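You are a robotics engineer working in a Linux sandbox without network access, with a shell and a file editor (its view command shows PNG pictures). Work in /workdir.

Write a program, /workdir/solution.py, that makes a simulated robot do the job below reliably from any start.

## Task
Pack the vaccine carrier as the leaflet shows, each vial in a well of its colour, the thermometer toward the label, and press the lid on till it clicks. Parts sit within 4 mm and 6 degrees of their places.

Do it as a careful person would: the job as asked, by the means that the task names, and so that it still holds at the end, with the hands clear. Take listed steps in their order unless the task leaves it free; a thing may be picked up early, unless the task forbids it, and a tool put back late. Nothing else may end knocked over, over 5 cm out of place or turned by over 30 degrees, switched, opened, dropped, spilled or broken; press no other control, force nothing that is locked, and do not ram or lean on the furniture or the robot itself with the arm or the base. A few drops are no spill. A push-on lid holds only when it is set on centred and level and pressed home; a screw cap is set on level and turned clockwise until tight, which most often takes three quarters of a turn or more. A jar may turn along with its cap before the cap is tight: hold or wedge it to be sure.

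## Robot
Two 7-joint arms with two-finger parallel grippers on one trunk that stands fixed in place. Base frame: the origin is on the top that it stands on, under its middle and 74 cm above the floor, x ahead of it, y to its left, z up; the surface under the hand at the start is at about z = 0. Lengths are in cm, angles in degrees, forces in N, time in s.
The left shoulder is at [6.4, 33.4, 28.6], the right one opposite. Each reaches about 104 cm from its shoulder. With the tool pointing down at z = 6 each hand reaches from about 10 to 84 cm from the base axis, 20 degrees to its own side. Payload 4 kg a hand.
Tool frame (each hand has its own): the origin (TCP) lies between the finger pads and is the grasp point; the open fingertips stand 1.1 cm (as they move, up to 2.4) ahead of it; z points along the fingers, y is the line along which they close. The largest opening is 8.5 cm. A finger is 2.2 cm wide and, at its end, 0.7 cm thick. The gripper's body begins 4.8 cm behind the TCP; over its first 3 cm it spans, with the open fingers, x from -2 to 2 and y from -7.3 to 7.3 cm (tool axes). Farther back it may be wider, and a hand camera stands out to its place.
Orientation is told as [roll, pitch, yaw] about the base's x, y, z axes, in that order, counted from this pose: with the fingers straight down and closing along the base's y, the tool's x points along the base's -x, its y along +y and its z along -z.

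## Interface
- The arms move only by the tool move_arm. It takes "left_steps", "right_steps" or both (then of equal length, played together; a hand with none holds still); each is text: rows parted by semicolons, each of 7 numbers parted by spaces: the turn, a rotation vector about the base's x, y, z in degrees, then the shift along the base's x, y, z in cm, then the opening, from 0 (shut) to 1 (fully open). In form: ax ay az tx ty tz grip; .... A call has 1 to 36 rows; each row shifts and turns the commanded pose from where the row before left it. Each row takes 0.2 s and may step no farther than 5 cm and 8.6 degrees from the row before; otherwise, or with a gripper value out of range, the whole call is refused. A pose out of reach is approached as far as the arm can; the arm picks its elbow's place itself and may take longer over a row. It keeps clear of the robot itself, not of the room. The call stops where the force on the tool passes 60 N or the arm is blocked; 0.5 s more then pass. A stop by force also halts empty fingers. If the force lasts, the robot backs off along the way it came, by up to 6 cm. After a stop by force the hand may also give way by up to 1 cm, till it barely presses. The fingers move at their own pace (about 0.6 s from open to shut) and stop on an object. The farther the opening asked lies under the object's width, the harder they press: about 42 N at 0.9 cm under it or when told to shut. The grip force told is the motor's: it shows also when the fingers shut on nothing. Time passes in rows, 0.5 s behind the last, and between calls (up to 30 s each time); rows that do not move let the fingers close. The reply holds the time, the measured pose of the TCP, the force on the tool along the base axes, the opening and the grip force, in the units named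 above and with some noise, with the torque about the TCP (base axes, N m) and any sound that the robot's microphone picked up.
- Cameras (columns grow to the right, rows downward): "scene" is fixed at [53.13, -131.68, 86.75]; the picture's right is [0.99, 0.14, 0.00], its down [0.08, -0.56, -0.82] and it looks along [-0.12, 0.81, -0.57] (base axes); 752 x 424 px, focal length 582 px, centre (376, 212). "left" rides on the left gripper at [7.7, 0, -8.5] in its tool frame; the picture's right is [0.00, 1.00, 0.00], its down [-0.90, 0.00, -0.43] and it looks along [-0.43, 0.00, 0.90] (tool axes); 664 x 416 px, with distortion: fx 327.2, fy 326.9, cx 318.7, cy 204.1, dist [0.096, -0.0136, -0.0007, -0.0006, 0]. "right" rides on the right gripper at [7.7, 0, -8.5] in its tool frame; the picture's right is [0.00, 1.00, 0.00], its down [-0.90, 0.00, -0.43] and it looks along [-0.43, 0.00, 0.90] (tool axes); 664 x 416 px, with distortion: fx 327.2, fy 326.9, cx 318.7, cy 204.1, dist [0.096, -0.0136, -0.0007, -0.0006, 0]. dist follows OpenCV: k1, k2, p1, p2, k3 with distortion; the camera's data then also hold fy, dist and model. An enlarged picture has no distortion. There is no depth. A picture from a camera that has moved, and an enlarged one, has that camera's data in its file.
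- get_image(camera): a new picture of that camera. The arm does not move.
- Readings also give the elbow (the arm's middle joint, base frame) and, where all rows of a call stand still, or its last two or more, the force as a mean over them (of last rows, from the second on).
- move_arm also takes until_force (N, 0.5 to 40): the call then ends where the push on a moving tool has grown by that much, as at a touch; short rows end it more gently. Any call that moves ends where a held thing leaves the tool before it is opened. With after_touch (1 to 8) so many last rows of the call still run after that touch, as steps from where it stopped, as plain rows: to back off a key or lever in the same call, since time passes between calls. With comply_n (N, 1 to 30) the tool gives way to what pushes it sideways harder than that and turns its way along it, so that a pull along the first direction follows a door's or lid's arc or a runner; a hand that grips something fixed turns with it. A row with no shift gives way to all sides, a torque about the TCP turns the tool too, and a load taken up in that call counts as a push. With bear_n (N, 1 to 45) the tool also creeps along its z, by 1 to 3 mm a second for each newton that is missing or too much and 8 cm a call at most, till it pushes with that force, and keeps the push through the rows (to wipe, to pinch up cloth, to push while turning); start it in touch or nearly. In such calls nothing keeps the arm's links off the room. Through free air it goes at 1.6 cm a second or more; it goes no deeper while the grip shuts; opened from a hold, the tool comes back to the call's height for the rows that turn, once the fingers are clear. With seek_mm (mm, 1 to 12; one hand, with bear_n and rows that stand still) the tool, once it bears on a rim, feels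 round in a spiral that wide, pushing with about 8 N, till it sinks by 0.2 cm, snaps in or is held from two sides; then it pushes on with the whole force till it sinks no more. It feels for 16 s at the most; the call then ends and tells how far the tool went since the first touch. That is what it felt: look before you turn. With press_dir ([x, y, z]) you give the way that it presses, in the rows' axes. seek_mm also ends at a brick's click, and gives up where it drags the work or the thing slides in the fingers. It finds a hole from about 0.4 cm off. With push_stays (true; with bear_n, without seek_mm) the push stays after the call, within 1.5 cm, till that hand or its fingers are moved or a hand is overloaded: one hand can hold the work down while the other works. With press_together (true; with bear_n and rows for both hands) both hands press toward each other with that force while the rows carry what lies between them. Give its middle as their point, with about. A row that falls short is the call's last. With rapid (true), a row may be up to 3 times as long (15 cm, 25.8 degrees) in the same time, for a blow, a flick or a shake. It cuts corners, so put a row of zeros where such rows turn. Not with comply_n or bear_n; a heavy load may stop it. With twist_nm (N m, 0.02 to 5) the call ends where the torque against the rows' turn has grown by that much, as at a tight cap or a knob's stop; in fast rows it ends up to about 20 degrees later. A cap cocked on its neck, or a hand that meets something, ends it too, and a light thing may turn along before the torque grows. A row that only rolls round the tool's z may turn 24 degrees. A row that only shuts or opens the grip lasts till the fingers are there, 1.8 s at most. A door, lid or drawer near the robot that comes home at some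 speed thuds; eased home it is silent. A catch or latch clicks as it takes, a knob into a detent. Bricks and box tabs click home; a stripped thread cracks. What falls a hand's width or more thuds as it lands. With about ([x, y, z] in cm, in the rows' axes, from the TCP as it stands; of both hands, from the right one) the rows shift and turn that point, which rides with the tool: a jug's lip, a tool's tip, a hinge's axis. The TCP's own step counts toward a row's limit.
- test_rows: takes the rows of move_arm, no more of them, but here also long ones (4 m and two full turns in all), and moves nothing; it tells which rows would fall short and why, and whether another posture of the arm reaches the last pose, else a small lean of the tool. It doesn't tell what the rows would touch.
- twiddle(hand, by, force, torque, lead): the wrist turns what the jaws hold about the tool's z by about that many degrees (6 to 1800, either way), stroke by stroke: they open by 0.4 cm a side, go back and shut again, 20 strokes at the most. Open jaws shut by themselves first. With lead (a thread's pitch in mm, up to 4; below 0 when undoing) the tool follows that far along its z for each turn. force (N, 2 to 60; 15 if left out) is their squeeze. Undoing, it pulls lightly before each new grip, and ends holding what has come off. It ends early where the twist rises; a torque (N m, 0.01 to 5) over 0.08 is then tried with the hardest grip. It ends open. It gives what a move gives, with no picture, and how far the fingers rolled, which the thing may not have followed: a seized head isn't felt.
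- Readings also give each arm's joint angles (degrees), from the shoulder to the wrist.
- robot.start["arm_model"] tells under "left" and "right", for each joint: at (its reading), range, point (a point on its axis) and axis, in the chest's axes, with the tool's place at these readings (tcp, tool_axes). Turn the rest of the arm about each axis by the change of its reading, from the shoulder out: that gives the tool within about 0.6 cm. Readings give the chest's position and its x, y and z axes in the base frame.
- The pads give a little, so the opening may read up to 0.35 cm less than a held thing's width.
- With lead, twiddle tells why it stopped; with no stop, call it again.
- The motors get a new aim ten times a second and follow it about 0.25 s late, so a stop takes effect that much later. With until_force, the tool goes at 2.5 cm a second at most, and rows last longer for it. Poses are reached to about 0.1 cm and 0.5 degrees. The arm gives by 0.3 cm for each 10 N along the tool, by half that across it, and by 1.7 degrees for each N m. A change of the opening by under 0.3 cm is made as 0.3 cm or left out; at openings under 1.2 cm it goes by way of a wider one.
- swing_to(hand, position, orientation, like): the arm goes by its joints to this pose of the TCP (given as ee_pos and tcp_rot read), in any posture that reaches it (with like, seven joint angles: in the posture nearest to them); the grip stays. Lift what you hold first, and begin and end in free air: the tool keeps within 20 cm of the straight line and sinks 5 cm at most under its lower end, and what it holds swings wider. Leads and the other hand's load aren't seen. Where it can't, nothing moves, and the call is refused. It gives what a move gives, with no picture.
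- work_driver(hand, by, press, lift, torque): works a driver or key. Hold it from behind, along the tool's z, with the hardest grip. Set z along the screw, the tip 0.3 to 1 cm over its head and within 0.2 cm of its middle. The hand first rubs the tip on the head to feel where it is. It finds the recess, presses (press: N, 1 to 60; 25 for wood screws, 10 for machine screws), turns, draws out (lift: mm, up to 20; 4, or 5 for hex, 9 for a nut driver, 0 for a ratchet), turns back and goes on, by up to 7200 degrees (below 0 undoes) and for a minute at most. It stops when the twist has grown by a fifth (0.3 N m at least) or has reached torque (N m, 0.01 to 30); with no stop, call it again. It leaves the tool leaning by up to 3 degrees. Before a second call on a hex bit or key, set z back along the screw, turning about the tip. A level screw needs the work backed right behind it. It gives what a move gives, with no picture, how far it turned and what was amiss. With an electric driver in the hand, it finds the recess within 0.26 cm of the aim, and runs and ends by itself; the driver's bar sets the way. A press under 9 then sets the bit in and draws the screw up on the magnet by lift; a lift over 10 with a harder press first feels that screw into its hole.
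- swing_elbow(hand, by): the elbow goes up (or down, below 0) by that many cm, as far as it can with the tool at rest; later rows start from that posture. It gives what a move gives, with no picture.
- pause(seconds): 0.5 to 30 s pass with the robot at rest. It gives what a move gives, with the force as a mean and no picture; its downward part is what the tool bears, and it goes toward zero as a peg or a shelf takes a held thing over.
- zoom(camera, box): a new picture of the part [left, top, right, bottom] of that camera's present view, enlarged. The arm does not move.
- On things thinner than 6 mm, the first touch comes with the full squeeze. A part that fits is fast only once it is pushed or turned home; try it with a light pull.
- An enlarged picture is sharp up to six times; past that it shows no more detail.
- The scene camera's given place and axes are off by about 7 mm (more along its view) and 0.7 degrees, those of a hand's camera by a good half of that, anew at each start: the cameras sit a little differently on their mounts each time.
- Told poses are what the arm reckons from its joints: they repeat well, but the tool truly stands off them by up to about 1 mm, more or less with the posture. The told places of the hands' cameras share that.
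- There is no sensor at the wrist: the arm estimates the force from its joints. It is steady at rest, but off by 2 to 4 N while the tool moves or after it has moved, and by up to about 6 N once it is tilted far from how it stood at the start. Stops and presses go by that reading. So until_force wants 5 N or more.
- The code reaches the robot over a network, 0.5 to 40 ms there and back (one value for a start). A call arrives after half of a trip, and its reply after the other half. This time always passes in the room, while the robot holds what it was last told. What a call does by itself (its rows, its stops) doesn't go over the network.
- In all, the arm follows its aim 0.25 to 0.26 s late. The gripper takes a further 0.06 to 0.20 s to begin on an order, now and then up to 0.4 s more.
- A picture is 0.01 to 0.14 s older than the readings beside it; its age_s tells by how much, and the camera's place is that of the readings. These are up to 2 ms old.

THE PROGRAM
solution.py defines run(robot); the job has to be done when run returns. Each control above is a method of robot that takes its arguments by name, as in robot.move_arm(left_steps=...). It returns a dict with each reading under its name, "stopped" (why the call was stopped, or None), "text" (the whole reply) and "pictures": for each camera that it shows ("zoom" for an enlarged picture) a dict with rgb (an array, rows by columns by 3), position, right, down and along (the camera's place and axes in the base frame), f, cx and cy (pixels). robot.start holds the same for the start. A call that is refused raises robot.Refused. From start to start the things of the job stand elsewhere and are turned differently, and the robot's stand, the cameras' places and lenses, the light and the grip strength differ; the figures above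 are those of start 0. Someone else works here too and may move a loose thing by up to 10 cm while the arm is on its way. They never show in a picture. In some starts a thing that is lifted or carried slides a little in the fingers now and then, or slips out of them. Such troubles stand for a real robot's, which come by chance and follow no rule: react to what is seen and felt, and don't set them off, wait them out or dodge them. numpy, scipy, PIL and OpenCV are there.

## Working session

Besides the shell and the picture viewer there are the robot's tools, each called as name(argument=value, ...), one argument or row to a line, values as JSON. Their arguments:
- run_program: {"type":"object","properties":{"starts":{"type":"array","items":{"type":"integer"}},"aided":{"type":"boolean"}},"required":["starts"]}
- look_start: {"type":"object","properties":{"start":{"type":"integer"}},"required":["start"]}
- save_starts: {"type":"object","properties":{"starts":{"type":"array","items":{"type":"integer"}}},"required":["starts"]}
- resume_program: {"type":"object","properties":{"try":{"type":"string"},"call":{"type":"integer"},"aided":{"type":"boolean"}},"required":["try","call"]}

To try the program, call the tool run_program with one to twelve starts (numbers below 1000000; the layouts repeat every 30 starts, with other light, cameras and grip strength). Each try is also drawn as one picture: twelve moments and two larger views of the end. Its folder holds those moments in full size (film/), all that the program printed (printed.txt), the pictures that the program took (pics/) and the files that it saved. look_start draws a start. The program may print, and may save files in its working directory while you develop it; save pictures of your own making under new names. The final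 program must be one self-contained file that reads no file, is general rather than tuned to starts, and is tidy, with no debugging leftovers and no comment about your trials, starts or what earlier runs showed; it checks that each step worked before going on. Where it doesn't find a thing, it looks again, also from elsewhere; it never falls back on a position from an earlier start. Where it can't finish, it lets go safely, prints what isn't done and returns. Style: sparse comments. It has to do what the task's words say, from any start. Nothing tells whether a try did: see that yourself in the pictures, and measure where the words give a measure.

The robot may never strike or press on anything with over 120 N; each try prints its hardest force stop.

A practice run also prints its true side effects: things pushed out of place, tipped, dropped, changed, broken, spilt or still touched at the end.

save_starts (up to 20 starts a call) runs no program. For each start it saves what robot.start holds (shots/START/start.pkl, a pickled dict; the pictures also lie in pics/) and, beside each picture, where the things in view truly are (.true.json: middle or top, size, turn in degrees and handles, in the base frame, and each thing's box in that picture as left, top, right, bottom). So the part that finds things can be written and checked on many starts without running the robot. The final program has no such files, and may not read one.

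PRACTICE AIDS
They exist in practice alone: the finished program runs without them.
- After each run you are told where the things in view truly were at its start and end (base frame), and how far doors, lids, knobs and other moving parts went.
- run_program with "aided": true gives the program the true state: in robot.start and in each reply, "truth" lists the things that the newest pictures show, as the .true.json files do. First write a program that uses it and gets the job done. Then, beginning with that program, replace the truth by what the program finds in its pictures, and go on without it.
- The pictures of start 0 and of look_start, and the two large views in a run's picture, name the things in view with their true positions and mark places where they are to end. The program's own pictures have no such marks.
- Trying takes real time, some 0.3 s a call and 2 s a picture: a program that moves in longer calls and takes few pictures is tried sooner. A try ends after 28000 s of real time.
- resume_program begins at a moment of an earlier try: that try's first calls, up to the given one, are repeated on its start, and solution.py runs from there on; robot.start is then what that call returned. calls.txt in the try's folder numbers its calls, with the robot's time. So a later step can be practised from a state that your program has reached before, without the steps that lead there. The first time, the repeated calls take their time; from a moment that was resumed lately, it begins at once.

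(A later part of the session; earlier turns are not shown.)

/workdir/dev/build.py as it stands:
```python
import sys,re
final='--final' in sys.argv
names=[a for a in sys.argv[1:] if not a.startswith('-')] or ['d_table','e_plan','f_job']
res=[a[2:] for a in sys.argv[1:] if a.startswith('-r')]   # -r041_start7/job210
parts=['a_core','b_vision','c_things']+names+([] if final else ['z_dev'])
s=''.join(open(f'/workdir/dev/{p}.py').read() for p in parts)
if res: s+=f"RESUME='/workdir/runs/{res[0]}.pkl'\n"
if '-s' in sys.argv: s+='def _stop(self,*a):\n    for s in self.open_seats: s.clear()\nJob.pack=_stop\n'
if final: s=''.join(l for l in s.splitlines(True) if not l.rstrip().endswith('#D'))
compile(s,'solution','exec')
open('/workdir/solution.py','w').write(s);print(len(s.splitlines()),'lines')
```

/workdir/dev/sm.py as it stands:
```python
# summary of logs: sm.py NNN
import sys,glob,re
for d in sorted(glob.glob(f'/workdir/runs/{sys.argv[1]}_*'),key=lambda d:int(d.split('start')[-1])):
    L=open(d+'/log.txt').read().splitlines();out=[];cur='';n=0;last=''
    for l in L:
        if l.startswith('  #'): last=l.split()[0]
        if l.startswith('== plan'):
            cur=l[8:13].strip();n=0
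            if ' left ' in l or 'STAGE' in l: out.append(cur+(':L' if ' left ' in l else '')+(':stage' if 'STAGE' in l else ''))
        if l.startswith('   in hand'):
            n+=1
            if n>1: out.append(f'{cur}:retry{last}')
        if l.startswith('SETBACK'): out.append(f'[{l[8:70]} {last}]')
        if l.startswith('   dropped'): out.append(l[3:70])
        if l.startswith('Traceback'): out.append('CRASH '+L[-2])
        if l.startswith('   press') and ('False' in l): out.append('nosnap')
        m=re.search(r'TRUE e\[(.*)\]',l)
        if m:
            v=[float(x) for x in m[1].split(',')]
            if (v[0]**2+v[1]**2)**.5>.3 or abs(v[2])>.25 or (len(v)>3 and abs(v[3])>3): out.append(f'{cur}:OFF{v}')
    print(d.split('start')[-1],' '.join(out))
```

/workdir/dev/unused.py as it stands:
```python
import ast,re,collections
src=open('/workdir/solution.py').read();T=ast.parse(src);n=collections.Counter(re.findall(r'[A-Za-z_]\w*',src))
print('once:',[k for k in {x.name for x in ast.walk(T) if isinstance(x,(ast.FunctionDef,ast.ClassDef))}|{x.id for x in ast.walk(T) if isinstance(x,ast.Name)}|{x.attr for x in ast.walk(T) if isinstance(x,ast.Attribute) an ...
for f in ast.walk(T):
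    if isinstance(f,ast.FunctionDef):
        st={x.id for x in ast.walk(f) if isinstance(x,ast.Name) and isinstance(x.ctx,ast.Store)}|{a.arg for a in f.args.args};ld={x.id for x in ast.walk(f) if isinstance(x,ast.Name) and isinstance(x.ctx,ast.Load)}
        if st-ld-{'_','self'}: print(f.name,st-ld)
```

run_program(
  starts=[166,167,168,169,170,171,172,173,174,175,176,177],
)

```text
start 166: the program ran to its end; ended at 658 s after 391 calls; force stops 0; side effects: none; picture: runs/070_start166/film.png
truly, at the start (base frame, cm): ice pack middle [50.1, -21.5, 5.2], turned 42.0 degrees; ice pack middle [68.7, -49.1, 4.8], turned 168.0 degrees; ice pack middle [20.4, -39.2, 4.8], turned -159.0 degrees; ice pack middle [62.2, -34.8, 5.2], turned 42.0 degrees; vial insert middle [8.6, -12.3, 3.6], turned -59.0 degrees; vaccine vial middle [14.7, 16.1, 2.5], turned 63.0 degrees; diluent vial middle [21.2, 5.6, 2.5], turned -178.0 degrees; diluent vial middle [22.0, 11.8, 2.5], turned 77.0 degrees; thermometer middle [16.1, -2.4, 3.4], turned 11.0 degrees; foam pad middle [38.3, -49.1, 1.7], turned -85.0 degrees; carrier lid middle [43.5, 10.8, 4.6], turned -134.0 degrees; ice pack rack middle [56.1, -28.1, 1.3], turned -48.0 degrees; leaflet middle [73.6, -18.6, 13.3], turned -51.0 degrees; vaccine carrier middle [31.5, -18.0, 4.9], turned -45.0 degrees
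truly, at the end (base frame, cm): ice pack middle [36.4, -22.9, 6.8], turned 45.0 degrees; ice pack middle [36.3, -13.2, 6.8], turned -45.0 degrees; carrier lid middle [31.5, -18.0, 13.3], turned -45.0 degrees; vaccine carrier middle [31.5, -18.0, 4.9], turned -45.0 degrees; ice pack rack middle [56.1, -28.1, 1.3], turned -48.0 degrees
The carrier is packed and its lid has clicked shut.

start 167: the program ran to its end; ended at 727 s after 425 calls; force stops 0; side effects: none; picture: runs/070_start167/film.png
truly, at the start (base frame, cm): ice pack middle [52.6, -18.9, 5.2], turned 46.0 degrees; ice pack middle [57.0, -23.0, 5.2], turned 46.0 degrees; ice pack middle [55.6, -39.0, 4.8], turned 170.0 degrees; ice pack middle [62.9, -50.2, 4.8], turned 44.0 degrees; vial insert middle [11.9, -8.0, 3.6], turned -38.0 degrees; vaccine vial middle [33.2, 22.7, 2.5], turned -54.0 degrees; vaccine vial middle [24.8, 3.0, 2.5], turned 16.0 degrees; diluent vial middle [17.8, 18.3, 2.5], turned -128.0 degrees; diluent vial middle [8.3, 3.5, 2.5], turned -60.0 degrees; thermometer middle [23.7, 17.2, 3.4], turned 6.0 degrees; foam pad middle [25.2, -34.6, 1.7], turned -139.0 degrees; carrier lid middle [45.9, 13.8, 4.6], turned -48.0 degrees; ice pack rack middle [59.1, -25.1, 1.3], turned -44.0 degrees; vaccine carrier middle [35.0, -14.5, 4.9], turned -45.0 degrees; leaflet middle [75.1, -12.9, 13.3], turned -52.0 degrees
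truly, at the end (base frame, cm): ice pack middle [30.3, -9.7, 6.8], turned 45.0 degrees; ice pack middle [30.2, -19.3, 6.8], turned -45.0 degrees; ice pack middle [39.9, -19.3, 6.8], turned -135.0 degrees; ice pack middle [39.9, -9.7, 6.8], turned 135.0 degrees; vial insert middle [35.1, -14.4, 5.6], turned -45.0 degrees; diluent vial middle [39.0, -14.4, 4.9], turned 90.0 degrees; foam pad middle [35.0, -14.5, 11.4], turned -45.0 degrees; carrier lid middle [35.0, -14.5, 13.3], turned 135.0 degrees; vaccine carrier middle [35.0, -14.5, 4.9], turned -45.0 degrees; ice pack rack middle [59.1, -25.1, 1.3], turned -44.0 degrees
Setback: the foam pad does not sit in its place.
The carrier is packed and its lid has clicked shut.

start 168: the program ran to its end; ended at 778 s after 478 calls; force stops 0; side effects: none; picture: runs/070_start168/film.png
truly, at the start (base frame, cm): ice pack middle [40.1, -34.1, 5.2], turned -2.0 degrees; ice pack middle [55.5, -12.9, 4.8], turned 112.0 degrees; ice pack middle [39.7, -46.1, 5.2], turned -2.0 degrees; ice pack middle [26.3, -51.8, 4.8], turned -155.0 degrees; vial insert middle [20.4, 3.4, 3.6], turned 173.0 degrees; vaccine vial middle [37.9, -0.6, 2.5], turned -75.0 degrees; vaccine vial middle [48.7, -10.8, 2.5], turned -122.0 degrees; diluent vial middle [45.1, -4.9, 2.5], turned 65.0 degrees; diluent vial middle [63.7, -14.4, 2.5], turned -102.0 degrees; foam pad middle [24.1, -40.0, 1.7], turned 165.0 degrees; carrier lid middle [56.7, 11.6, 4.6], turned -7.0 degrees; leaflet middle [58.9, -45.2, 13.3], turned -96.0 degrees; ice pack rack middle [39.8, -43.1, 1.3], turned -92.0 degrees; vaccine carrier middle [29.5, -15.0, 4.9], turned -90.0 degrees
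truly, at the end (base frame, cm): carrier lid middle [29.5, -15.0, 13.3], turned -90.0 degrees; vaccine carrier middle [29.5, -15.0, 4.9], turned -90.0 degrees; ice pack rack middle [39.8, -43.1, 1.3], turned -92.0 degrees
Setback: the foam pad does not sit in its place.
The carrier is packed and its lid has clicked shut.

start 169: the program ran to its end; ended at 708 s after 423 calls; force stops 0; side effects: none; picture: runs/070_start169/film.png
truly, at the start (base frame, cm): ice pack middle [53.2, -19.2, 5.2], turned 50.0 degrees; ice pack middle [59.9, 3.8, 4.8], turned 18.0 degrees; ice pack middle [54.7, -43.9, 4.8], turned -152.0 degrees; ice pack middle [72.7, -44.7, 4.8], turned 74.0 degrees; vial insert middle [14.3, -6.0, 3.6], turned -44.0 degrees; vaccine vial middle [29.1, 4.2, 2.5], turned 4.0 degrees; vaccine vial middle [24.0, 17.1, 2.5], turned -92.0 degrees; diluent vial middle [20.0, -18.7, 2.5], turned 142.0 degrees; diluent vial middle [14.3, 12.2, 2.5], turned 170.0 degrees; thermometer middle [19.2, 10.7, 3.4], turned 36.0 degrees; foam pad middle [42.9, -34.8, 1.7], turned -31.0 degrees; carrier lid middle [45.9, 12.4, 4.6], turned -43.0 degrees; vaccine carrier middle [35.0, -14.5, 4.9], turned -45.0 degrees; ice pack rack middle [60.1, -24.9, 1.3], turned -40.0 degrees; leaflet middle [78.6, -16.1, 13.3], turned -52.0 degrees
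truly, at the end (base frame, cm): ice pack middle [30.2, -9.7, 6.8], turned 45.0 degrees; ice pack middle [30.2, -19.3, 6.8], turned 135.0 degrees; ice pack middle [39.9, -19.3, 6.8], turned -135.0 degrees; ice pack middle [39.8, -9.6, 6.8], turned 135.0 degrees; vial insert middle [35.0, -14.5, 5.6], turned -45.0 degrees; vaccine vial middle [35.0, -10.6, 4.9], turned 124.0 degrees; vaccine vial middle [31.2, -14.4, 4.9], turned -79.0 degrees; diluent vial middle [38.8, -14.4, 4.9], turned 102.0 degrees; diluent vial middle [35.0, -18.2, 4.9], turned -84.0 degrees; thermometer middle [32.8, -16.6, 5.8], turned 45.0 degrees; foam pad middle [34.9, -14.5, 11.4], turned -135.0 degrees; carrier lid middle [35.0, -14.5, 13.3], turned 135.0 degrees; vaccine carrier middle [35.0, -14.5, 4.9], turned -45.0 degrees; ice pack rack middle [60.1, -24.9, 1.3], turned -40.0 degrees
The carrier is packed and its lid has clicked shut.

start 170: the program ran to its end; ended at 709 s after 417 calls; force stops 0; side effects: none; picture: runs/070_start170/film.png
truly, at the start (base frame, cm): ice pack middle [50.1, -21.8, 5.2], turned 42.0 degrees; ice pack middle [48.3, -45.0, 4.8], turned -113.0 degrees; ice pack middle [50.9, -29.0, 5.1], turned -140.0 degrees; ice pack middle [61.0, -51.8, 4.8], turned 74.0 degrees; vial insert middle [10.3, -7.1, 3.6], turned -54.0 degrees; vaccine vial middle [0.1, 12.2, 2.5], turned 33.0 degrees; vaccine vial middle [21.2, -28.9, 2.5], turned 171.0 degrees; diluent vial middle [26.0, 17.0, 2.5], turned 176.0 degrees; diluent vial middle [6.7, 12.5, 2.5], turned 158.0 degrees; thermometer middle [16.6, 3.4, 3.4], turned 40.0 degrees; foam pad middle [37.5, -39.1, 1.7], turned 45.0 degrees; carrier lid middle [41.3, 8.3, 4.6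], turned -142.0 degrees; vaccine carrier middle [31.5, -18.0, 4.9], turned -45.0 degrees; leaflet middle [73.6, -18.6, 13.3], turned -51.0 degrees; ice pack rack middle [56.1, -28.5, 1.3], turned -48.0 degrees
truly, at the end (base frame, cm): ice pack middle [26.7, -13.2, 6.8], turned 45.0 degrees; ice pack middle [36.3, -13.2, 6.8], turned -45.0 degrees; ice pack middle [26.7, -22.8, 6.8], turned 135.0 degrees; ice pack middle [36.4, -22.8, 6.8], turned 45.0 degrees; vial insert middle [31.6, -17.9, 5.6], turned -45.0 degrees; vaccine vial middle [31.6, -14.0, 4.9], turned -76.0 degrees; vaccine vial middle [27.7, -17.9, 4.9], turned 110.0 degrees; diluent vial middle [35.5, -17.9, 4.9], turned -124.0 degrees; diluent vial middle [31.7, -21.7, 4.9], turned -105.0 degrees; thermometer middle [29.5, -20.1, 5.8], turned 46.0 degrees; foam pad middle [31.6, -17.9, 11.4], turned -45.0 degrees; carrier lid middle [31.5, -18.0, 13.3], turned -45.0 degrees; vaccine carrier middle [31.5, -18.0, 4.9], turned -45.0 degrees; ice pack rack middle [56.1, -28.5, 1.3], turned -48.0 degrees
The carrier is packed and its lid has clicked shut.

start 171: the program ran to its end; ended at 804 s after 459 calls; force stops 0; side effects: none; picture: runs/070_start171/film.png
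truly, at the start (base frame, cm): ice pack middle [39.7, -36.2, 5.2], turned -7.0 degrees; ice pack middle [39.0, -42.2, 5.2], turned -7.0 degrees; ice pack middle [38.3, -48.1, 5.2], turned -7.0 degrees; ice pack middle [25.7, -46.1, 4.8], turned -64.0 degrees; vial insert middle [20.0, 3.0, 3.6], turned -95.0 degrees; vaccine vial middle [43.5, 12.7, 2.5], turned -169.0 degrees; vaccine vial middle [49.6, 9.1, 2.5], turned 177.0 degrees; diluent vial middle [56.7, 6.4, 2.5], turned -167.0 degrees; diluent vial middle [18.6, 15.2, 2.5], turned -134.0 degrees; thermometer middle [35.6, 18.8, 3.4], turned -7.0 degrees; foam pad middle [25.4, -33.6, 1.7], turned -84.0 degrees; carrier lid middle [55.8, -9.4, 4.6], turned -101.0 degrees; leaflet middle [58.6, -45.5, 13.3], turned -96.0 degrees; ice pack rack middle [38.6, -45.1, 1.3], turned -97.0 degrees; vaccine carrier middle [29.5, -15.0, 4.9], turned -90.0 degrees
truly, at the end (base frame, cm): ice pack middle [29.4, -8.2, 6.8], turned -180.0 degrees; ice pack middle [29.6, -21.8, 6.8], turned 0.0 degrees; ice pack middle [36.3, -14.9, 6.8], turned 90.0 degrees; ice pack middle [22.7, -15.1, 6.8], turned 90.0 degrees; foam pad middle [29.6, -14.9, 11.4], turned 0.0 degrees; carrier lid middle [29.5, -15.0, 13.3], turned 90.0 degrees; vaccine carrier middle [29.5, -15.0, 4.9], turned -90.0 degrees; ice pack rack middle [38.6, -45.1, 1.3], turned -97.0 degrees
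Setback: the foam pad is not where it was.
The carrier is packed and its lid has clicked shut.

start 172: the program ran to its end; ended at 703 s after 421 calls; force stops 0; side effects: none; picture: runs/070_start172/film.png
truly, at the start (base frame, cm): ice pack middle [48.6, 0.5, 4.8], turned -121.0 degrees; ice pack middle [54.6, -21.3, 5.2], turned 40.0 degrees; ice pack middle [67.4, -26.6, 4.8], turned -49.0 degrees; ice pack middle [50.8, -38.3, 4.8], turned -6.0 degrees; vial insert middle [14.1, 1.6, 3.6], turned -50.0 degrees; vaccine vial middle [23.5, -25.5, 2.5], turned 100.0 degrees; vaccine vial middle [58.5, 10.9, 2.5], turned 28.0 degrees; diluent vial middle [9.7, -18.4, 2.5], turned -124.0 degrees; diluent vial middle [23.7, 7.2, 2.5], turned 35.0 degrees; thermometer middle [19.4, 12.2, 3.4], turned -4.0 degrees; foam pad middle [40.9, -29.1, 1.7], turned -102.0 degrees; carrier lid middle [37.3, 17.8, 4.6], turned 130.0 degrees; vaccine carrier middle [31.5, -11.0, 4.9], turned -45.0 degrees; ice pack rack middle [56.5, -23.6, 1.3], turned -50.0 degrees; leaflet middle [73.6, -11.6, 13.3], turned -51.0 degrees
truly, at the end (base frame, cm): ice pack middle [36.2, -6.1, 6.8], turned -45.0 degrees; ice pack middle [36.4, -15.8, 6.8], turned 45.0 degrees; ice pack middle [26.7, -6.2, 6.8], turned -135.0 degrees; ice pack middle [26.7, -15.7, 6.8], turned 135.0 degrees; vial insert middle [31.6, -10.9, 5.6], turned -45.0 degrees; vaccine vial middle [31.7, -7.2, 4.9], turned -155.0 degrees; vaccine vial middle [27.7, -11.0, 4.9], turned -124.0 degrees; diluent vial middle [35.4, -10.9, 4.9], turned 71.0 degrees; diluent vial middle [31.6, -14.8, 4.9], turned -11.0 degrees; thermometer middle [29.4, -13.1, 5.8], turned 45.0 degrees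; foam pad middle [31.4, -10.9, 11.4], turned -45.0 degrees; carrier lid middle [31.5, -11.0, 13.3], turned -45.0 degrees; vaccine carrier middle [31.5, -11.0, 4.9], turned -45.0 degrees; ice pack rack middle [56.5, -23.6, 1.3], turned -50.0 degrees
The carrier is packed and its lid has clicked shut.

start 173: the program ran to its end; ended at 746 s after 429 calls; force stops 0; side effects: none; picture: runs/070_start173/film.png
truly, at the start (base frame, cm): ice pack middle [49.9, -16.4, 5.2], turned 47.0 degrees; ice pack middle [54.2, -20.5, 5.2], turned 47.0 degrees; ice pack middle [58.6, -24.6, 5.2], turned 47.0 degrees; ice pack middle [61.1, -42.3, 4.8], turned -133.0 degrees; vial insert middle [16.0, 1.9, 3.6], turned -56.0 degrees; vaccine vial middle [38.2, -25.6, 2.5], turned -140.0 degrees; vaccine vial middle [33.7, 7.2, 2.5], turned -145.0 degrees; diluent vial middle [11.3, 12.1, 2.5], turned 109.0 degrees; diluent vial middle [21.6, 15.8, 2.5], turned 124.0 degrees; thermometer middle [21.6, 8.7, 3.4], turned 32.0 degrees; foam pad middle [42.2, -36.5, 1.7], turned 142.0 degrees; carrier lid middle [49.1, 13.9, 4.6], turned 51.0 degrees; ice pack rack middle [56.4, -22.5, 1.3], turned -43.0 degrees; vaccine carrier middle [31.5, -11.0, 4.9], turned -45.0 degrees; leaflet middle [73.6, -11.6, 13.3], turned -51.0 degrees
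truly, at the end (base frame, cm): ice pack middle [36.3, -15.7, 6.8], turned 45.0 degrees; ice pack middle [26.7, -15.8, 6.8], turned -45.0 degrees; ice pack middle [36.2, -6.2, 6.8], turned -45.0 degrees; carrier lid middle [31.5, -11.0, 13.3], turned 135.0 degrees; vaccine carrier middle [31.5, -11.0, 4.9], turned -45.0 degrees; ice pack rack middle [56.4, -22.5, 1.3], turned -43.0 degrees
Setback: the carrier's label is not to be seen.
The carrier is packed and its lid has clicked shut.

start 174: the program ran to its end; ended at 703 s after 407 calls; force stops 0; side effects: none; picture: runs/070_start174/film.png
truly, at the start (base frame, cm): ice pack middle [57.5, 4.3, 4.8], turned 39.0 degrees; ice pack middle [53.4, -26.9, 5.2], turned 46.0 degrees; ice pack middle [57.7, -31.1, 5.2], turned 46.0 degrees; ice pack middle [66.0, -47.2, 4.8], turned 50.0 degrees; vial insert middle [9.1, -10.4, 3.6], turned -65.0 degrees; vaccine vial middle [20.7, -0.1, 2.5], turned -152.0 degrees; vaccine vial middle [13.1, -24.0, 2.5], turned -127.0 degrees; diluent vial middle [45.9, -7.8, 2.5], turned -23.0 degrees; diluent vial middle [18.2, 17.0, 2.5], turned -177.0 degrees; thermometer middle [28.0, 3.9, 3.4], turned -4.0 degrees; foam pad middle [40.4, -36.4, 1.7], turned 177.0 degrees; carrier lid middle [40.2, 12.3, 4.6], turned 48.0 degrees; ice pack rack middle [55.5, -29.0, 1.3], turned -44.0 degrees; leaflet middle [72.9, -20.4, 13.3], turned -50.0 degrees; vaccine carrier middle [31.5, -18.0, 4.9], turned -45.0 degrees
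truly, at the end (base frame, cm): ice pack middle [26.7, -22.8, 6.8], turned 135.0 degrees; ice pack middle [26.7, -13.2, 6.8], turned -135.0 degrees; ice pack middle [36.2, -22.9, 6.8], turned -135.0 degrees; ice pack middle [36.3, -13.2, 6.8], turned 135.0 degrees; vial insert middle [31.5, -18.2, 5.6], turned -45.0 degrees; vaccine vial middle [31.5, -14.3, 4.9], turned -47.0 degrees; vaccine vial middle [27.7, -18.2, 4.9], turned 159.0 degrees; diluent vial middle [35.3, -18.2, 4.9], turned 55.0 degrees; diluent vial middle [31.4, -21.9, 4.9], turned -80.0 degrees; thermometer middle [29.3, -20.4, 5.8], turned 44.0 degrees; foam pad middle [31.3, -18.0, 11.4], turned 45.0 degrees; carrier lid middle [31.5, -18.0, 13.3], turned 135.0 degrees; vaccine carrier middle [31.5, -18.0, 4.9], turned -45.0 degrees; ice pack rack middle [55.5, -29.0, 1.3], turned -44.0 degrees
The carrier is packed and its lid has clicked shut.

start 175: the program ran to its end; ended at 656 s after 390 calls; force stops 0; side effects: none; picture: runs/070_start175/film.png
truly, at the start (base frame, cm): ice pack middle [49.4, -23.4, 5.2], turned 45.0 degrees; ice pack middle [52.7, -49.9, 4.8], turned 40.0 degrees; ice pack middle [61.6, -54.0, 4.8], turned 76.0 degrees; ice pack middle [62.1, -36.1, 5.2], turned 45.0 degrees; vial insert middle [13.5, -7.7, 3.6], turned -39.0 degrees; vaccine vial middle [17.4, 20.2, 2.5], turned -148.0 degrees; vaccine vial middle [18.2, 0.3, 2.5], turned -25.0 degrees; diluent vial middle [45.5, -9.7, 2.5], turned 117.0 degrees; thermometer middle [20.7, 7.9, 3.4], turned 5.0 degrees; foam pad middle [42.0, -43.6, 1.7], turned 76.0 degrees; carrier lid middle [37.4, 12.5, 4.6], turned 137.0 degrees; ice pack rack middle [55.8, -29.8, 1.3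], turned -45.0 degrees; vaccine carrier middle [31.5, -18.0, 4.9], turned -45.0 degrees; leaflet middle [72.5, -17.9, 13.3], turned -50.0 degrees
truly, at the end (base frame, cm): ice pack middle [36.3, -22.9, 6.8], turned 45.0 degrees; ice pack middle [26.6, -13.2, 6.8], turned -135.0 degrees; diluent vial middle [35.1, -18.0, 4.9], turned -139.0 degrees; foam pad middle [31.4, -18.0, 11.4], turned -45.0 degrees; carrier lid middle [31.5, -18.0, 13.3], turned -45.0 degrees; vaccine carrier middle [31.5, -18.0, 4.9], turned -45.0 degrees; ice pack rack middle [55.7, -29.7, 1.3], turned -45.0 degrees
The carrier is packed and its lid has clicked shut.

start 176: the program ran to its end; ended at 676 s after 404 calls; force stops 0; side effects: none; picture: runs/070_start176/film.png
truly, at the start (base frame, cm): ice pack middle [53.2, -20.7, 5.2], turned 45.0 degrees; ice pack middle [57.4, -24.9, 5.2], turned 45.0 degrees; ice pack middle [49.0, -45.4, 4.8], turned -151.0 degrees; ice pack middle [65.9, -33.4, 5.2], turned 45.0 degrees; vial insert middle [17.4, -6.2, 3.6], turned -30.0 degrees; vaccine vial middle [48.6, 2.2, 2.5], turned 175.0 degrees; diluent vial middle [14.4, 7.1, 2.5], turned 144.0 degrees; diluent vial middle [16.7, 17.2, 2.5], turned -76.0 degrees; thermometer middle [25.8, 4.4, 3.4], turned 17.0 degrees; foam pad middle [35.3, -41.3, 1.7], turned -11.0 degrees; carrier lid middle [38.8, 18.1, 4.6], turned 143.0 degrees; vaccine carrier middle [35.0, -14.5, 4.9], turned -45.0 degrees; ice pack rack middle [59.5, -27.0, 1.3], turned -45.0 degrees
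truly, at the end (base frame, cm): ice pack middle [30.3, -19.4, 6.8], turned -45.0 degrees; ice pack middle [30.3, -9.7, 6.8], turned 45.0 degrees; ice pack middle [39.8, -19.2, 6.8], turned -135.0 degrees; vaccine vial middle [35.1, -10.6, 4.9], turned -34.0 degrees; carrier lid middle [35.0, -14.5, 13.3], turned -45.0 degrees; vaccine carrier middle [35.0, -14.5, 4.9], turned -45.0 degrees; ice pack rack middle [59.5, -27.0, 1.3], turned -45.0 degrees
The carrier is packed and its lid has clicked shut.

start 177: the program ran to its end; ended at 649 s after 400 calls; force stops 0; side effects: none; picture: runs/070_start177/film.png
truly, at the start (base frame, cm): ice pack middle [43.0, -63.9, 4.8], turned 6.0 degrees; ice pack middle [43.0, -47.8, 5.2], turned 2.0 degrees; ice pack middle [43.3, -53.7, 5.2], turned 2.0 degrees; vial insert middle [21.7, -1.7, 3.6], turned -90.0 degrees; vaccine vial middle [50.5, 1.6, 2.5], turned 73.0 degrees; vaccine vial middle [27.2, 17.2, 2.5], turned -139.0 degrees; diluent vial middle [44.8, -4.0, 2.5], turned -143.0 degrees; diluent vial middle [53.6, 15.7, 2.5], turned 159.0 degrees; thermometer middle [48.7, 8.4, 3.4], turned -23.0 degrees; foam pad middle [24.6, -52.9, 1.7], turned -70.0 degrees; carrier lid middle [62.0, -13.3, 4.6], turned 178.0 degrees; ice pack rack middle [42.9, -44.8, 1.3], turned -88.0 degrees; leaflet middle [63.7, -51.5, 13.3], turned -97.0 degrees; vaccine carrier middle [34.5, -20.0, 4.9], turned -90.0 degrees
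truly, at the end (base frame, cm): vaccine vial middle [37.3, -17.3, 4.9], turned -148.0 degrees; diluent vial middle [37.3, -22.7, 4.9], turned -143.0 degrees; diluent vial middle [31.9, -22.6, 4.9], turned 12.0 degrees; thermometer middle [31.5, -19.9, 5.8], turned 0.0 degrees; carrier lid middle [34.5, -20.0, 13.3], turned -90.0 degrees; vaccine carrier middle [34.5, -20.0, 4.9], turned -90.0 degrees; ice pack rack middle [42.9, -44.8, 1.3], turned -88.0 degrees
The carrier is packed and its lid has clicked shut.
```

```bash
cd /workdir/dev; python3 sm.py 070 | cut -c1-400; python3 ver.py 070; grep -h "^label" ../runs/0[567]*/log.txt | python3 -c "
import sys,json
v=sorted((sorted(json.loads(l[6:]))[::-1][:2] for l in sys.stdin));print(len(v),v[:14],'second max',max(x[1] for x in v))"; grep -B1 -A1 "^label" ../runs/070_start173/log.txt | cut -c1-140; for s in 167 168; do grep -v "views_from\|found \|passed over\|stock" ../runs/070_start$s/log.txt | grep -A200 "plan foam" | grep "plan\|in hand\|lower\|audit\|tipped\|SETB" | cut -c1-150; done
```

```text
166 
167 foam:L [the foam pad does not sit in its place  #76]
168 [the foam pad does not sit in its place  #71] lid [:L
169 dilue:L
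170 vacci:L
171 ice p:retry#32 [the foam pad is not where it was  #65] foam:L
172 vial:retry#37 dilue:L vacci:L
173 [the carrier's label is not to be seen  #12]
174 vacci:L
175 lid [:retry#76
176 vacci:retry#57
177 
90 [[0.05, 0.0], [0.08, 0.0], [0.1, 0.0], [0.1, 0.0], [0.1, 0.0], [0.1, 0.0], [0.11, 0.0], [0.11, 0.0], [0.11, 0.0], [0.11, 0.0], [0.11, 0.0], [0.11, 0.0], [0.12, 0.0], [0.12, 0.0]] second max 0.0
calibrated right [31.42, -10.91, -0.0] 0.9 [0.08, 0.47, -0.21] [-0.04, 0.04, 0.5]
label [0.0, 0.0, 0.0, 0.05]
SETBACK the carrier's label is not to be seen 
--
calibrated right [31.5, -10.87, -0.0] 0.9 [0.08, 0.64, -0.22] [0.31, 0.01, 0.52]
label [0.0, 0.0, 0.0, 0.15]
   found lid [49.14, 14.04, 4.6] 0.0 0.65 7
== plan foam pad [25.18, -34.53, 0.0] left 3.27 0 lean 15 0.0 tilt 0.0 
   in hand [0.01, 0.07, -0.16] [0.01, -0.02, -0.07] 0.68 [211.0] w 1.4 
   lower 6 0.45 [0.01, -0.03] [0.3, 1.0, -0.6] w 1.4
   audit foam pad [-0.02, -0.07, -0.06] [0.0, 0.0, -0.0] 0.87 [20.0, 15.0, 15.0, 15.0, 15.0] TRUE 
   tipped? 5.15 0.52 
SETBACK the foam pad does not sit in its place 
   audit foam pad [0.01, -0.06, 0.02] [0.0, -0.0, 0.0] 0.84 [22.0, 16.0, 14.0, 12.0, 14.0] TRUE 
   tipped? 4.36 0.51 
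== plan lid [45.87, 13.89, 0.0] right 6.33 0 lean 0.0 0.0 tilt 0.0 
   in hand [-0.0, 0.0, 0.2] [-0.13, 0.0, 0.17] 0.65 [167.0] w 1.55 
   lower 6 0.42 [-0.01, -0.07] [2.8, -0.5, -2.3] w 1.55
== plan foam pad [24.06, -40.04, 0.0] right 3.0 0 lean -22 0.0 tilt 0.0 
   in hand [-0.04, -0.07, 0.08] [-0.01, 0.09, 0.14] 0.88 [197.0] w 1.41 
   lower 6 0.38 [0.02, -0.04] [0.3, -0.9, -2.7] w 1.41
   audit foam pad [0.08, 0.31, -0.05] [0.0, 0.0, 0.0] 0.88 [22.0, 15.0, 15.0, 15.0, 15.0] TRUE 
   tipped? 0.48 0.69 
SETBACK the foam pad does not sit in its place 
   audit foam pad [0.13, 0.3, -0.04] [0.0, 0.0, 0.0] 0.88 [23.0, 14.0, 15.0, 16.0, 15.0] TRUE 
   tipped? 0.37 0.66 
== plan foam pad [29.74, -15.14, 9.66] right 5.95 0 lean 15 0.0 tilt 0.0 
   in hand [-0.01, -0.06, -0.27] [-0.01, 0.13, -0.09] 0.89 [223.0] w 1.41 
   lower 6 0.47 [0.01, 0.02] [1.1, 1.5, -1.9] w 1.41
   audit foam pad [-0.11, 0.0, -0.01] [-0.0, 0.0, -0.0] 0.8 [21.0, 15.0, 14.0, 13.0, 11.0] TRUE 
   tipped? 0.88 0.69 
== plan lid [56.73, 11.79, 0.0] left 2.51 0 lean 0.0 0.0 tilt 0.0 
   in hand [-0.0, -0.01, 0.12] [0.12, -0.02, -0.12] 0.79 [164.0] w 1.57 
   lower 6 0.29 [0.01, 0.06] [-1.6, -1.0, -1.8] w 1.57
```

View /tmp/v.png

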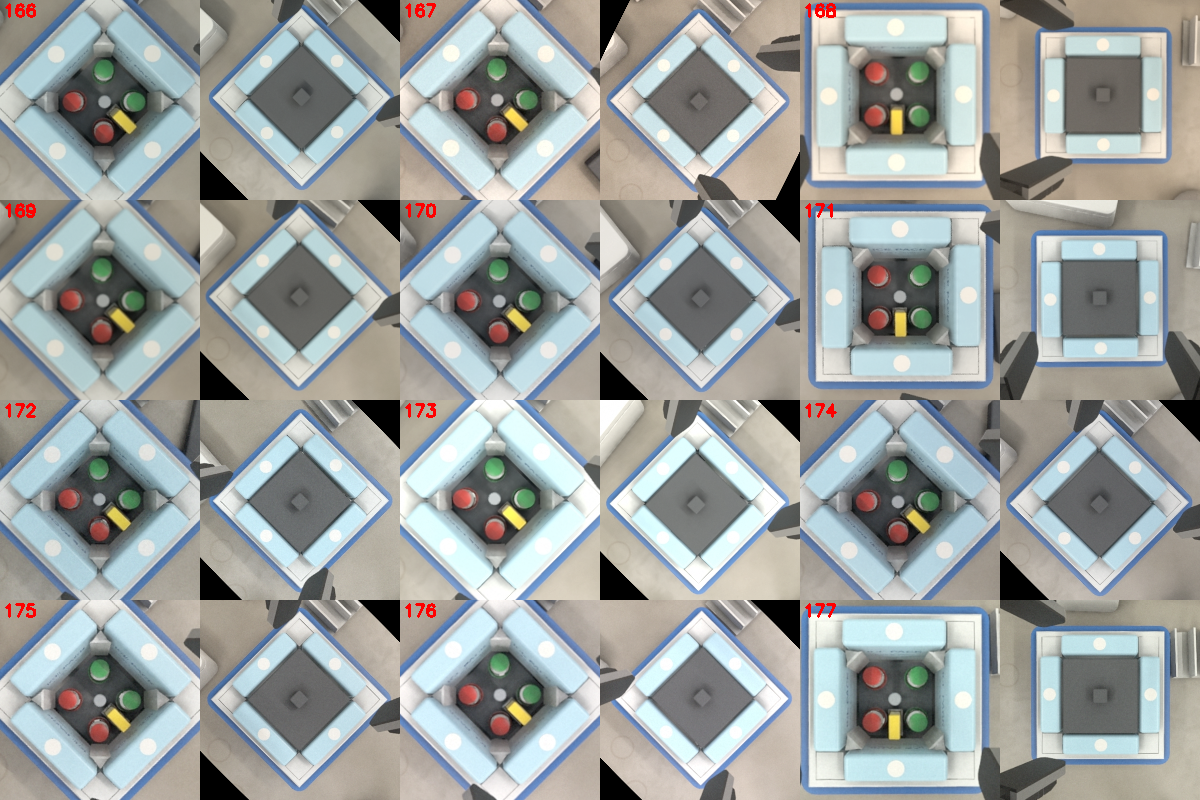

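```bash
cd /workdir/dev; ls; grep -n "0.06" f_job.py; grep -n "def find_carrier" -A70 f_job.py
```

```text
a.txt
a_core.py
b.txt
b_vision.py
ba.py
bak1
bak2
bak3
bak4
bak5
bak6
bak7
build.py
c_things.py
c_things_v1.txt
cal3.npy
chk.py
d_table.py
e_plan.py
e_plan_v1.txt
ed.py
ex1.py
ex2.py
ex_base.py
f_job.py
f_job_v1.txt
final_068.py
foam.pkl
foam2.pkl
foam_audits.pkl
foam_rows.pkl
foamcases.pkl
grid.py
h.py
lay.py
lay2.py
lg.py
m1.png
m2.png
m3.png
m_car.py
m_col.py
m_ins.py
m_room.py
m_room2.py
meas.py
mont.py
mounts.pkl
o1.txt
o2.txt
old
plot_lay.py
sl.py
sm.py
t1.py
t10.py
t11.py
t12.py
t13.py
t14.py
t15.py
t16.py
t17.py
t18.py
t19.py
t2.py
t20.py
t21.py
t22.py
t23.py
t24.py
t25.py
t26.py
t27.py
t28.py
t29.py
t3.py
t30.py
t31.py
t32.py
t33.py
t34.py
t35.py
t36.py
t37.py
t38.py
t39.py
t4.py
t40.py
t41.py
t42.py
t43.py
t44.py
t45.py
t46.py
t47.py
t48.py
t49.py
t5.py
t50.py
t51.py
t52.py
t53.py
t54.py
t55.py
t56.py
t57.py
t58.py
t59.py
t6.py
t60.py
t61.py
t62.py
t63.py
t64.py
t65.py
t66.py
t67.py
t68.py
t69.py
t7.py
t70.py
t71.py
t8.py
t9.py
t_aided.py
t_base.py
t_drop.py
t_exp1.py
t_exp10.py
t_exp2.py
t_exp3.py
t_exp4.py
t_exp5.py
t_exp6.py
t_exp7.py
t_exp8.py
t_exp9.py
t_foam.py
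t_foam2.py
t_foam3.py
t_survey.py
unused.py
v1.py
ver.py
z_dev.py
148:            if max(reds) < 0.06:
135:    def find_carrier(self, views):
136-        table = self.table
137-        places = likely_places(CARRIER, views, *WORKSPACE, range(0, 90, 6), 3)
138-        if not places:
139-            raise Setback('the carrier is not to be seen')
140-        fits = [fit(CARRIER, T, views, STANDING, reaches=(2.0, *REACHES)) for T in places]
141-        table.packed = [Thing(carrier, max(fits, key=lambda best: best.agreed.sum()).pose)]
142-        try:
143-            views = self.study_carrier(views)
144-            sides = quarter_turns(table.holder(carrier).pose)
145-            reds = [max(painted('red', side @ LABEL, (6, 2), views, table.solids(), facing=0.12), default=0)
146-                    for side in sides]
147-            log('label', np.array(reds))  #D
148-            if max(reds) < 0.06:
149-                raise Setback("the carrier's label is not to be seen")
150-        except Setback:
151-            table.packed = []
152-            raise
153-        table.move_carrier(sides[np.argmax(reds)])
154-        return views
155-
156-    def look_inside(self, seats, unbooked=()):
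157-        """Books the seats that are well filled; returns the view from above and the things that sit askew."""
158-        table, pose = self.table, self.table.holder(carrier).pose
159-        views = self.views_of(carry(pose, [0, 0, 9]), 27, [yaw_of(self.arm.pose) + 180], 25, 180)
160-        if not views:
161-            raise Setback('the carrier cannot be looked into')
162-        if seats[0].kind is foam:
163-            # A pad that has tipped off its posts shows only from the side.
164-            views += self.views_of(carry(pose, [0, 0, 11]), 32, heading(pose[:3, 0]) + np.arange(45, 360, 90), -8)
165-        table.track_carrier(views, unbooked)
166-        return views, table.audit(seats, views, 1 + 0.1 * max(0, self.puts - 1))
167-
168-    def survey(self, seats):
169-        """Finds the carrier and everything that is still to be packed, with more and closer looks where needed."""
170-        table, askew = self.table, []
171-        views = self.sweep(self.right, (0, 0, 10, -10)[self.setbacks % 4])
172-        if not table.packed:
173-            views = self.find_carrier(views)
174-        else:
175-            if table.track_carrier(views) < 0.35:
176-                table.refind_carrier(views)
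177-            inside, askew = self.look_inside(seats)
178-            views += inside
179-        before, visited, sweeps = table.loose, [], [(self.right, -15), (self.left, 0)]
180-        while True:
181-            missing = table.take_stock(views, askew)
182-            gone = [t for t in before if t.kind in missing and all(spread(t.pose, u.pose) > 1.5 for u in table.loose)]
183-            spots = [t.middle for t in table.loose if not t.upright] + [t.middle for t in gone]
184-            spots = [spot for spot in spots if all(spread(spot, seen) > 6 for seen in visited)]
185-            for spot in spots:
186-                if all(spread(spot, seen) > 6 for seen in visited):
187-                    visited.append(spot)
188-                    views += self.views_of(spot[:3, 3], 34, np.arange(0, 360, 90) + 30 * self.setbacks, -5)
189-            if not spots and missing and sweeps:
190-                views += self.sweep(*sweeps.pop(0))
191-            elif not spots:
192-                break
193-        log('stock', [(t.kind.name[:4], *t.middle[:3, 3].round(1).tolist(), int(tilt_of(t.pose))) for t in table.loose], len(table.leaflet), len(table.racks))  #D
194-
195-    def sight(self, thing):
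196-        """Checks that the thing and its neighbours still stand where they stood, and refines its pose."""
197-        table, view = self.table, self.arm.look()
198-        best = thing.fit([view], table.solids(thing), reaches=REACHES[1:])
199-        gap, angle = apart(best.pose, thing.pose)
200-        log('   sight', gap, angle, best.support, best.seen, err(thing.kind, best.pose))  #D
201-        if thing.kind is ice_pack and best.seen.sum() < 12 and view.shows(thing.middle[None, :3, 3])[0]:
202-            # Glare fills the outline, so the pack is there, but its edges cannot be measured.
203-            return
204-        if best.support < 0.4 or gap > 1.2 or angle > 10:
205-            raise Setback(f'the {thing.kind.name} is not where it was')
```

```bash
cd /workdir/dev; sed -i 's/if max(reds) < 0.06:/if max(reds) < 0.03:/' f_job.py; python3 build.py --final; awk 'length>120' ../solution.py; python3 unused.py; wc -l ../solution.py; diff final_068.py ../solution.py; grep -n -i -E "open\(|pickle|truth|log\(|#D|start [0-9]" ../solution.py; cp ../solution.py final_071.py
```

```text
1842 lines
once: ['run', '__post_init__']
1842 ../solution.py
1480c1480
<             if max(reds) < 0.06:
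---
>             if max(reds) < 0.03:
391:    tone = np.log(rgb / table + 0.03)
419:        off = np.abs(np.log((pixels + 1) / colour)).max(1)
518:        off = np.abs(np.log((sample(self.rgb, pixels) + 5) / (tone[:, None] + 5))).max(2)
```

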